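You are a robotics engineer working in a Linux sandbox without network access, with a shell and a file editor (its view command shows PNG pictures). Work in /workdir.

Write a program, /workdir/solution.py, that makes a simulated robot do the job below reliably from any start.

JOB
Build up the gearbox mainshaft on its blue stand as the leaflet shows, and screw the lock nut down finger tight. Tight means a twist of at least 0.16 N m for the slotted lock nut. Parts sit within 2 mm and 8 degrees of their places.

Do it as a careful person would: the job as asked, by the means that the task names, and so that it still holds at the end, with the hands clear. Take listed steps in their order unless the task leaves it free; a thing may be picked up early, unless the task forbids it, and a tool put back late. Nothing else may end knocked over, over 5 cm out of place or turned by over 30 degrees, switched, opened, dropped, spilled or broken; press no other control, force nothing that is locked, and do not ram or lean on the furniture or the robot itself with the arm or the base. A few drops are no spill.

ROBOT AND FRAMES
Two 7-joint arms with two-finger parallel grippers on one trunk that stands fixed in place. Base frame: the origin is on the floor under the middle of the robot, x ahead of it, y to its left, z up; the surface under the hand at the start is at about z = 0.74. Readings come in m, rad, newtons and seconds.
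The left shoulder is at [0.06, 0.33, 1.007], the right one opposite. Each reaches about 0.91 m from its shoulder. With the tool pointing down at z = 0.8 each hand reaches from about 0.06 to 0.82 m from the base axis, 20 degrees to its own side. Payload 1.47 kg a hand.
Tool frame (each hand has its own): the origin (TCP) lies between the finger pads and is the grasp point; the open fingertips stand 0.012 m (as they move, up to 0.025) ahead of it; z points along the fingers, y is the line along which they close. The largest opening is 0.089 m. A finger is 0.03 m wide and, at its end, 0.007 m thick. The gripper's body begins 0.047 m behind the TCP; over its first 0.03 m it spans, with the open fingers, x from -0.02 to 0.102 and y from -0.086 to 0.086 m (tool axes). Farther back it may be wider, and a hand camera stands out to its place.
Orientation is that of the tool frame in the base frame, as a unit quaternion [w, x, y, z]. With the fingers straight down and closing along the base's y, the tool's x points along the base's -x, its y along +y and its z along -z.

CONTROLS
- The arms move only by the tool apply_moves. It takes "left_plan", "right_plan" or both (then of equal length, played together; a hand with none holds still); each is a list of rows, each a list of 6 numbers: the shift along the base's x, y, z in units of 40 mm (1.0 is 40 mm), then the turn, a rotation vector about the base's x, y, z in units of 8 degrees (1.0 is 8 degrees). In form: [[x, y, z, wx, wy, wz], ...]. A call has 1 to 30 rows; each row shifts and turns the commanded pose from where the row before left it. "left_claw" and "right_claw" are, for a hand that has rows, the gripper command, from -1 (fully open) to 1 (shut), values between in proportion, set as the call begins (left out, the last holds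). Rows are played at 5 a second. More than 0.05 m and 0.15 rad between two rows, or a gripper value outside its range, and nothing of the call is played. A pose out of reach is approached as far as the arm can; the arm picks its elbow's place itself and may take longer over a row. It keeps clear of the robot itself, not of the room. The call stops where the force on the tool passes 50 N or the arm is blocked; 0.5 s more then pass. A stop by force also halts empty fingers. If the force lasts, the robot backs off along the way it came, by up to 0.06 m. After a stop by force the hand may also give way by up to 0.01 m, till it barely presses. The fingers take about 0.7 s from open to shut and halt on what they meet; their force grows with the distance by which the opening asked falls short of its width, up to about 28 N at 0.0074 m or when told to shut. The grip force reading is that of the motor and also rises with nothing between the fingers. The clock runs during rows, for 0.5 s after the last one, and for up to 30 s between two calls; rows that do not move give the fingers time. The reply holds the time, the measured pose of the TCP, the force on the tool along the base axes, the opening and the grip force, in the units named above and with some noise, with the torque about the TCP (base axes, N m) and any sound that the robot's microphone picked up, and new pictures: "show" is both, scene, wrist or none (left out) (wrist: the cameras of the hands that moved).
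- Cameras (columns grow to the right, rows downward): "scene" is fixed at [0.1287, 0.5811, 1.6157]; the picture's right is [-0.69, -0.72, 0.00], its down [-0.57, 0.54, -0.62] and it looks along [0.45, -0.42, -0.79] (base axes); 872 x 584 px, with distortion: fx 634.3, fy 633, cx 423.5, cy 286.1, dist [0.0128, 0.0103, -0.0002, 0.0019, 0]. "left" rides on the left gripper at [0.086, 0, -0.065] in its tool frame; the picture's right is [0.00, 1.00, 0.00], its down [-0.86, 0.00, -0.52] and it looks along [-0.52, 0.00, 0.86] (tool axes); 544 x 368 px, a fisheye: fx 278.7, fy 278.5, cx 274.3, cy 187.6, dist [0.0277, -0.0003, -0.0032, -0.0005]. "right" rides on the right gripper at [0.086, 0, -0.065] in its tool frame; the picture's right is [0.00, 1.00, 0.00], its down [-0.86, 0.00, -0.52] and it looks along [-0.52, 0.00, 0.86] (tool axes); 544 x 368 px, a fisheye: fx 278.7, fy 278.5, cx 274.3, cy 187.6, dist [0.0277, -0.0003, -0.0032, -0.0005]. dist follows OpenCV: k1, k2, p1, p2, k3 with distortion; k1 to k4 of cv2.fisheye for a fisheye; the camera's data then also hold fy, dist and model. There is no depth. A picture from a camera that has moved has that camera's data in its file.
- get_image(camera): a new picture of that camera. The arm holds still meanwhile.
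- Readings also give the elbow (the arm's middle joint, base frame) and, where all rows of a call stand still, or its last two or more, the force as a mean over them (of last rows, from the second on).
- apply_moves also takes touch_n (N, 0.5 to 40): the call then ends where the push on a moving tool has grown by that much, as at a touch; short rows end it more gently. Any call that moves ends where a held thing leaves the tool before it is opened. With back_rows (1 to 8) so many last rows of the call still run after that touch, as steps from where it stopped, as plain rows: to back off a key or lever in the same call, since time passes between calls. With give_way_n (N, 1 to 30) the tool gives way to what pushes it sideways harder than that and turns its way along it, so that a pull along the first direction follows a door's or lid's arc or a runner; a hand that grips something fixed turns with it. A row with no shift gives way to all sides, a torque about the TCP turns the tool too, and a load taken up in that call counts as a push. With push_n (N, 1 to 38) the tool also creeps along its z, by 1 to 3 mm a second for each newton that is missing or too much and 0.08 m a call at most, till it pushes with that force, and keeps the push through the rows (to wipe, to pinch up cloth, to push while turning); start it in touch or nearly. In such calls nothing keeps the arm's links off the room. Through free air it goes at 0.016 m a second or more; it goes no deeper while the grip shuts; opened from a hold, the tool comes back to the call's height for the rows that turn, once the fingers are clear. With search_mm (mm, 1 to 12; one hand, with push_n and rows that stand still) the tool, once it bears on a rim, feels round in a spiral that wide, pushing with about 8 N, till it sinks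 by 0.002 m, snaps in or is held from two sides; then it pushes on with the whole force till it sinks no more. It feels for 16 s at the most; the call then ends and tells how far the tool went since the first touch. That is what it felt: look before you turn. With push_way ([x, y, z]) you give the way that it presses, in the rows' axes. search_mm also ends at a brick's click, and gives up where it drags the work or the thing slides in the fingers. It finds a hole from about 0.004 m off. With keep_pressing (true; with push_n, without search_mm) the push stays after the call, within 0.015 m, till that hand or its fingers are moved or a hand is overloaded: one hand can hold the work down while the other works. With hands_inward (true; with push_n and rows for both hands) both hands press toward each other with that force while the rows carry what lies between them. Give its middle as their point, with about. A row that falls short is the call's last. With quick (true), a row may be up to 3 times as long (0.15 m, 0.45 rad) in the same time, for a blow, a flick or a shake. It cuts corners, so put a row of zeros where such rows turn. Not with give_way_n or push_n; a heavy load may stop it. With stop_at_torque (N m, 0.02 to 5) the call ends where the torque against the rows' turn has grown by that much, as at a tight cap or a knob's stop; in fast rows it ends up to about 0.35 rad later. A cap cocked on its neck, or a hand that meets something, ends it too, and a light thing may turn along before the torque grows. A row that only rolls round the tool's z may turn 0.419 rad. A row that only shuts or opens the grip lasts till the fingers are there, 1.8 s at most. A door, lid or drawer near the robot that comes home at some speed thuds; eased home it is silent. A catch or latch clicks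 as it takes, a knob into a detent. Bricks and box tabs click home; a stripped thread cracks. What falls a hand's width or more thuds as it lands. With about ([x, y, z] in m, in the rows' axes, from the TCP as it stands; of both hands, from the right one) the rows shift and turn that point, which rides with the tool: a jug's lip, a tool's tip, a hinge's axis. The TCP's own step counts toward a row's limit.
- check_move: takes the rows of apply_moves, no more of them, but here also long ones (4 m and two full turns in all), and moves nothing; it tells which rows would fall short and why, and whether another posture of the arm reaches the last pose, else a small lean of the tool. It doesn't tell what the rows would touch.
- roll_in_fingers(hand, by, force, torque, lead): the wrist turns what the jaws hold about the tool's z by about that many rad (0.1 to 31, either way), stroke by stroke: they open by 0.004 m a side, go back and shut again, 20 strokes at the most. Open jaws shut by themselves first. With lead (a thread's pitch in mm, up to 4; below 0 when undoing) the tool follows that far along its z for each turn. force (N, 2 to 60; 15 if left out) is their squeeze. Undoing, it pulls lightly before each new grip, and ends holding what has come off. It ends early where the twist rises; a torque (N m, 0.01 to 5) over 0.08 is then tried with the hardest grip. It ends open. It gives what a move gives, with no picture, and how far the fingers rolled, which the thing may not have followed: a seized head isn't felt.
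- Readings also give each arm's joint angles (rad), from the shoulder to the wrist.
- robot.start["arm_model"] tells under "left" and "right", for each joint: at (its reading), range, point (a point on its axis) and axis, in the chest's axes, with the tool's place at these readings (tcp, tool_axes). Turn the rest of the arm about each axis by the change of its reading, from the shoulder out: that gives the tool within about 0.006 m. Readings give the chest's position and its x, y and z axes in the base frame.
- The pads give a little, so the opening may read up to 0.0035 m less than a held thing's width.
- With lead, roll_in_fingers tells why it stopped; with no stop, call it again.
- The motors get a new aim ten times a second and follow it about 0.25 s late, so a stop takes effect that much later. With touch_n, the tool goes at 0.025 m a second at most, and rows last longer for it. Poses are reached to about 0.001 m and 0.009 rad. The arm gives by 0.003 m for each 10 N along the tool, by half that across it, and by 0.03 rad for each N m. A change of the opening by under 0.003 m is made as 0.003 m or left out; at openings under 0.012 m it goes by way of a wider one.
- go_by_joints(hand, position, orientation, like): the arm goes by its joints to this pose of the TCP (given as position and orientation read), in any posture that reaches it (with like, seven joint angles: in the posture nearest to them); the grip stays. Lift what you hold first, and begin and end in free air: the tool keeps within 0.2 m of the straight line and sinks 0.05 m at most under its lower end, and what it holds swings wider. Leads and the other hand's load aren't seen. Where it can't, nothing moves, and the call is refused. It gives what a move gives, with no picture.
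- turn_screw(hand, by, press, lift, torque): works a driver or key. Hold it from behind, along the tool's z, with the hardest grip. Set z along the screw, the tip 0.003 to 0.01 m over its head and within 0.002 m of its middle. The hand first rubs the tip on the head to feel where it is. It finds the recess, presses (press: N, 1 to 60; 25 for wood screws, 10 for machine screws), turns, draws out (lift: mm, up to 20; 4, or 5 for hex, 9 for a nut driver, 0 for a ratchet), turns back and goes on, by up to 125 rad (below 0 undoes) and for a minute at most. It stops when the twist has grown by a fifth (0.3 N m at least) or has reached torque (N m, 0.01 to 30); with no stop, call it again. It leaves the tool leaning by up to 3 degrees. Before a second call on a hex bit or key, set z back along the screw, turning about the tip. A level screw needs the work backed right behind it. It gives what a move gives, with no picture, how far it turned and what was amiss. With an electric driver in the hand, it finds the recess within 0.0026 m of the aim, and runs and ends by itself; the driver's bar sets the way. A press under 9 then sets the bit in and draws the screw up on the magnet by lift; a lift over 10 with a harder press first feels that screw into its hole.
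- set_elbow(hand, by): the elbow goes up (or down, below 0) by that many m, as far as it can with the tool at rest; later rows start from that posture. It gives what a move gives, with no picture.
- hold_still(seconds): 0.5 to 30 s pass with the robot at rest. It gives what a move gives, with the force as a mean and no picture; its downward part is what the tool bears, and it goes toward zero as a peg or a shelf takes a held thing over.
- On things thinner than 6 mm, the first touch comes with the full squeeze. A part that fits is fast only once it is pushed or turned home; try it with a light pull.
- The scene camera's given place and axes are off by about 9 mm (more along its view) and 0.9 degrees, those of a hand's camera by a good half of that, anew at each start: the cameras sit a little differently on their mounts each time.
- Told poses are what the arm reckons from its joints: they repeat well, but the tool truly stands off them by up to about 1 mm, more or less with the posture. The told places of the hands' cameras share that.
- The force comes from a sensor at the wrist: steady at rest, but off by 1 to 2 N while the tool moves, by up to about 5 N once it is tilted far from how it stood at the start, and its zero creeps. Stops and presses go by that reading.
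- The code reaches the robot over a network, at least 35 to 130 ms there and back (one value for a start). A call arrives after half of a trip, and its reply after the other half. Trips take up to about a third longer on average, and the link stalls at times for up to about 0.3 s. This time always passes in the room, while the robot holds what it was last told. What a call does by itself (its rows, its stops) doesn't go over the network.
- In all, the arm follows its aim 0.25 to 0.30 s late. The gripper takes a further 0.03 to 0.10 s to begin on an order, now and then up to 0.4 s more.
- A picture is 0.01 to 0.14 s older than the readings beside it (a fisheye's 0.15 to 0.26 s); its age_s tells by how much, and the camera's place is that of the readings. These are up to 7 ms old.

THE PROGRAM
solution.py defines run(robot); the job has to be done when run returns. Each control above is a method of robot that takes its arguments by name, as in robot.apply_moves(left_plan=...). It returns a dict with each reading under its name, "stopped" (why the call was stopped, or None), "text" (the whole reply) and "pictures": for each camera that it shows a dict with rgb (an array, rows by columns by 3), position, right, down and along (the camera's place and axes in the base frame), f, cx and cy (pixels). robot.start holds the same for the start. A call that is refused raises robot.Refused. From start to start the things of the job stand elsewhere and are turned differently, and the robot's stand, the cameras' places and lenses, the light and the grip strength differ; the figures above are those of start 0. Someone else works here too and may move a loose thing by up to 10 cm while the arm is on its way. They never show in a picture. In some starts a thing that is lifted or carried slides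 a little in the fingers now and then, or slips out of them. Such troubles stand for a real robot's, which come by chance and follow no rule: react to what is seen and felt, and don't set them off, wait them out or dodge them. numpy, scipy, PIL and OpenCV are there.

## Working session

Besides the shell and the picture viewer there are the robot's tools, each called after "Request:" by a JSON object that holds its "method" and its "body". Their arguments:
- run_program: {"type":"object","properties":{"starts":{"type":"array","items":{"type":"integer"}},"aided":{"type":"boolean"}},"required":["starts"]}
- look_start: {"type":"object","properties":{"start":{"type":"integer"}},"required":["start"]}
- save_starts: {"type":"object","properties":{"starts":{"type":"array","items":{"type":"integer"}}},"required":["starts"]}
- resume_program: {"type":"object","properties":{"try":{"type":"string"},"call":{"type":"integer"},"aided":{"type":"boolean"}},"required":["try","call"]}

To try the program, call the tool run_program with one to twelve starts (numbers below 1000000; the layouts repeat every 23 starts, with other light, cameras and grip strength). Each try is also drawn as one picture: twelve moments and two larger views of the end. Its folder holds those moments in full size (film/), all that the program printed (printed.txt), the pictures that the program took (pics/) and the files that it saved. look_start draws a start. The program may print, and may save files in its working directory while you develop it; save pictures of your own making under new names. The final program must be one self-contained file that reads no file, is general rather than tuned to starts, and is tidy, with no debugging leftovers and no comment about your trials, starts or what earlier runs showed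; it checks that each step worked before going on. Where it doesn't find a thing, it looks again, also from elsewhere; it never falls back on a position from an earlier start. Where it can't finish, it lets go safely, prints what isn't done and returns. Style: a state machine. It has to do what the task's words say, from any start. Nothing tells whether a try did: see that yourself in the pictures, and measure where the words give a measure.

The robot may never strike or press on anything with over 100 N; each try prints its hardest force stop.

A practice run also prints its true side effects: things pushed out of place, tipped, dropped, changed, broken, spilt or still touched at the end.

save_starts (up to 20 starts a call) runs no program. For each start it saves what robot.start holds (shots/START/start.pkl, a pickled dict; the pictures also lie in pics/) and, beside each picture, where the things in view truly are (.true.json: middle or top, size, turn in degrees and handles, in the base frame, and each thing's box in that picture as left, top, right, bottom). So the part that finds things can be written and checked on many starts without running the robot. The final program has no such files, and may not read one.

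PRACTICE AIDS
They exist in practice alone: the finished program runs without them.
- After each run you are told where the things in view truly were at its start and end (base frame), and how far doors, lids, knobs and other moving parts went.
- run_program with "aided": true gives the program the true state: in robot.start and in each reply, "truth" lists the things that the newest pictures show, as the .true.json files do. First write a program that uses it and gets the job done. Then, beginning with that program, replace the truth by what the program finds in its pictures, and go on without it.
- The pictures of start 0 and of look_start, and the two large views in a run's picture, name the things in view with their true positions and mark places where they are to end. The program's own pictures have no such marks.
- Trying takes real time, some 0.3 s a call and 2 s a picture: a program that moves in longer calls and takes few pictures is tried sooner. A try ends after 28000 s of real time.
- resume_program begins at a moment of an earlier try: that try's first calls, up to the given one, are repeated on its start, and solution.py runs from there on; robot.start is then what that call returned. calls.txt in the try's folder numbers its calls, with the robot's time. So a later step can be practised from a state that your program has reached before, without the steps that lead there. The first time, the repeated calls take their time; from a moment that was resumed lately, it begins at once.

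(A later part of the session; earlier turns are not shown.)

```bash
cd /workdir; ls runs/016_start0 runs/015_start0; for r in 014 015 016; do echo == $r; tail -22 runs/${r}_start0/printed.txt | cut -c1-330; done; tail -12 runs/016_start0/calls.txt | cut -c1-200
```

```text
runs/015_start0:
calls.txt
film
film.png
pics
printed.txt
solution.py

runs/016_start0:
calls.txt
film
film.png
pics
printed.txt
solution.py
== 014
   foot [0.64   0.1772 0.8852] seat 0.886
l 362.6 [0.6962 0.1768 1.0412]  F [ 0.1 -0.9  0.1] T [ 0.17 -0.01 -0.05] w 0.06 
[('small needle bearing', [0.64, 0.177, 0.841], 0, 157.0), ('medium gear', [0.639, 0.177, 0.841], 0, 45.0), ('black spacer', [0.64, 0.177, 0.86], 0, -25.0)]
== steel washer
 trav dt 1.8 dq 0.88 qerr 0.038 minz 1.0 err [ 0.3 -0.1  0.1] [-0.2  0.1  0.1] None
l 370.9 [ 0.4335 -0.0719  0.7797] err [-0.5 -0.6  0.8] [ 0.2 -0.1 -0.1] F [ 0.1 -1.1  0.2] T [ 0.2  -0.02 -0.02] w 0.048 
l 372.4 [ 0.4333 -0.0718  0.7798]  F [ 0.  -0.9  0.4] T [ 0.18 -0.02 -0.02] w 0.0316 
 trav dt 2.4 dq 0.78 qerr 0.024 minz 1.0 err [-0.1 -1.1  0.2] [ 0.1 -0.1  0. ] None
l 380.3 [0.6403 0.1852 0.9427] err [-0.1  1.4  0.4] [-0.   0.1 -0. ] F [ 0.1 -0.7 -0.1] T [ 0.13 -0.01 -0.04] w 0.0316 
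l 381.9 [0.6414 0.1835 0.9188] err [ 1.  -0.3  0. ] [ 0.   0.1 -0.1] F [ 1.2 -1.1  1.7] T [ 0.11 -0.07 -0.01] w 0.0316 
   foot [0.6409 0.1772 0.897 ] seat 0.898
l 384.6 [0.6402 0.1836 0.918 ]  F [ 0.2 -0.8  0. ] T [ 0.14  0.   -0.05] w 0.0516 
[('medium gear', [0.639, 0.177, 0.841], 0, 45.0), ('black spacer', [0.64, 0.177, 0.86], 0, -25.0), ('steel washer', [0.64, 0.178, 0.898], 2, -98.0)]
 trav dt 1.0 dq 0.2 qerr 0.068 minz 0.999 err [ 0.4 -0.5 -0.3] [-0.1  0.2 -0.1] None
 trav dt 1.8 dq 0.96 qerr 0.007 minz 0.981 err [ 0.2  0.1 -0.4] [ 0.1  0.1 -0.2] None
l 398.8 [0.7137 0.2573 0.7833] err [ 1.7 -2.7 15.8] [-2.6  1.  -0.9] F [-5.6  1.2 21.6] T [-1.23  1.33 -0.41] w 0.0475 
l 400.4 [0.7136 0.2571 0.7829]  F [-5.1 -0.1 20.5] T [-1.05  1.23 -0.32] w 0.0 
G [-0.0017  0.0045  0.0428]
 trav dt 1.8 dq 0.92 qerr 0.012 minz 0.994 err [-0.7 -0.5 -0.5] [-0.1 -0.2  0.2] None
l 407.0 [0.6439 0.1745 0.9634] err [-0.3 -0.5  0.1] [0.1 0.1 0.2] F [ 0.2  0.1 -0.4] T [ 0.    0.01 -0.01] w 0.0 
l 408.6 [0.6443 0.1755 0.9418] err [0.1 0.5 0. ] [0.2 0.1 0.2] F [ 0.3 -0.1 -0.1] T [ 0.04  0.03 -0.01] w 0.0 
   foot [0.6402 0.178  0.8996] seat 0.9
== 015
l 16.9 [0.5415 0.1652 1.0786] err [ 0.6  0.9 -0.8] [-0.1 -0.  -0.3] F [-0.3 -0.6  0.4] T [ 0.15 -0.05  0.02] w 0.0 
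l 18.9 [0.5408 0.164  1.0436] err [-0.1 -0.3 -0.3] [ 0.   0.1 -0.2] F [ 0.  -1.   0.4] T [ 0.2  -0.02 -0.02] w 0.0 
   foot [0.6399 0.1773 0.8854] seat 0.886
l 22.0 [0.5407 0.1641 1.0442]  F [-0.1 -1.1  0.3] T [ 0.2  -0.03 -0.01] w 0.06 
[]
== steel washer
 trav dt 1.8 dq 0.8 qerr 0.117 minz 1.0 err [-0.1 -0.4  0. ] [-0.  -0.2  0.1] None
l 30.3 [ 0.4342 -0.0714  0.7787] err [ 0.2 -0.1 -0.2] [ 0.1  0.1 -0.1] F [ 0.  -1.1  0.3] T [ 0.2  -0.02  0.01] w 0.048 
l 31.7 [ 0.4342 -0.0713  0.7789]  F [-0.1 -1.1  0.1] T [ 0.18 -0.02  0.01] w 0.0316 
 trav dt 2.4 dq 0.79 qerr 0.023 minz 0.999 err [-0.  -1.6 -0.3] [-0.1 -0.1 -0. ] None
l 40.3 [0.6412 0.1843 0.9417] err [-0.1  0.2  0.3] [-0.1 -0.1  0.1] F [ 0.1 -0.8  0.3] T [ 0.18  0.   -0.03] w 0.0316 
l 41.9 [0.6416 0.1838 0.9181] err [ 0.3 -0.3  0.2] [0.2 0.3 0. ] F [ 0.2 -1.1  1. ] T [ 0.15 -0.03  0.  ] w 0.0316 
   foot [0.6402 0.1773 0.8972] seat 0.898
l 44.7 [0.6415 0.1841 0.9178]  F [-0.1 -0.9  0.3] T [ 0.17 -0.03  0.  ] w 0.0516 
[('steel washer', [0.64, 0.177, 0.898], 1, -97.0)]
 trav dt 2.0 dq 1.08 qerr 0.012 minz 0.985 err [0.5 0.2 0. ] [ 0.1  0.1 -0. ] None
l 53.0 [0.7133 0.2603 0.7705] err [1.3 0.3 3. ] [ 0.3 -0.4  0.1] F [-0.4  0.6  4.8] T [ 0.16 -0.1   0.05] w 0.048 
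l 54.5 [0.7149 0.2599 0.7731]  F [-0.2  0.5  7. ] T [ 0.14 -0.12  0.02] w 0.0307 
G [-0.0017  0.0026  0.0331]
 trav dt 1.6 dq 0.56 qerr 0.024 minz 0.993 err [-0.1 -0.6 -0.5] [ 0.1 -0.2 -0.1] None
  ! stopped in row 4 (left hand): the force on the tool changed by as much as w []
   foot [0.6391 0.1789 0.9145]
== 016
    [([0.641, 0.176, 0.921], 65.0, 1)]
l 63.9 [0.6419 0.1765 0.9482]  F [-2.2  1.6  1.1] T [0.08 0.08 0.01] w 0.0307 
l 64.7 [0.6403 0.1767 0.9496]  F [-0.1 -0.4 -0.5] T [ 0.07 -0.01  0.01] w 0.0307 
    [([0.64, 0.176, 0.923], 65.0, 1)]
l 66.3 [0.6402 0.1779 0.9435]  F [-2.1  1.6  0.8] T [0.05 0.06 0.  ] w 0.0307 
    [([0.64, 0.177, 0.916], 65.0, 0)]
l 93.7 [0.6403 0.178  0.9417]  F [0.1 0.  0.2] T [0.01 0.01 0.  ] w 0.0473 
{'stopped': None, 't': 93.7, 'stops so far': '3, the hardest at 77 N', 'fingers rolled': 6.283, 'strokes': 3, 'pictures': {}}
    [([0.64, 0.177, 0.915], 65.0, 0)]
l 155.3 [0.6396 0.1774 0.9379]  F [ 0.  -0.4 -0.1] T [0.08 0.01 0.  ] w 0.0473 
{'stopped': None, 't': 155.3, 'stops so far': '3, the hardest at 77 N', 'fingers rolled': 17.104, 'strokes': 6, 'pictures': {}}
    [([0.64, 0.177, 0.911], 165.0, 0)]
l 215.5 [0.6402 0.177  0.9346]  F [ 0.  -0.4  0. ] T [0.08 0.   0.01] w 0.0473 
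{'stopped': None, 't': 215.5, 'stops so far': '3, the hardest at 77 N', 'fingers rolled': 15.708, 'strokes': 6, 'pictures': {}}
    [([0.64, 0.177, 0.907], -15.0, 0)]
l 260.0 [0.6408 0.1767 0.9348]  F [ 0.  -0.1  0. ] T [0.04 0.   0.01] w 0.0468 
{'stopped': 'the twist at the wrist rose to the torque asked for', 't': 260.0, 'stops so far': '3, the hardest at 77 N', 'fingers rolled': 6.336, 'strokes': 5, 'pictures': {}}
    [([0.64, 0.177, 0.905], -20.0, 0)]
54 64.7 s apply_moves
55 64.8 s get_image
56 66.3 s apply_moves
57 66.4 s get_image
58 93.7 s roll_in_fingers
59 93.7 s get_image
60 155.3 s roll_in_fingers
61 155.4 s get_image
62 215.5 s roll_in_fingers
63 215.6 s get_image
64 260.0 s roll_in_fingers
65 260.0 s get_image
```

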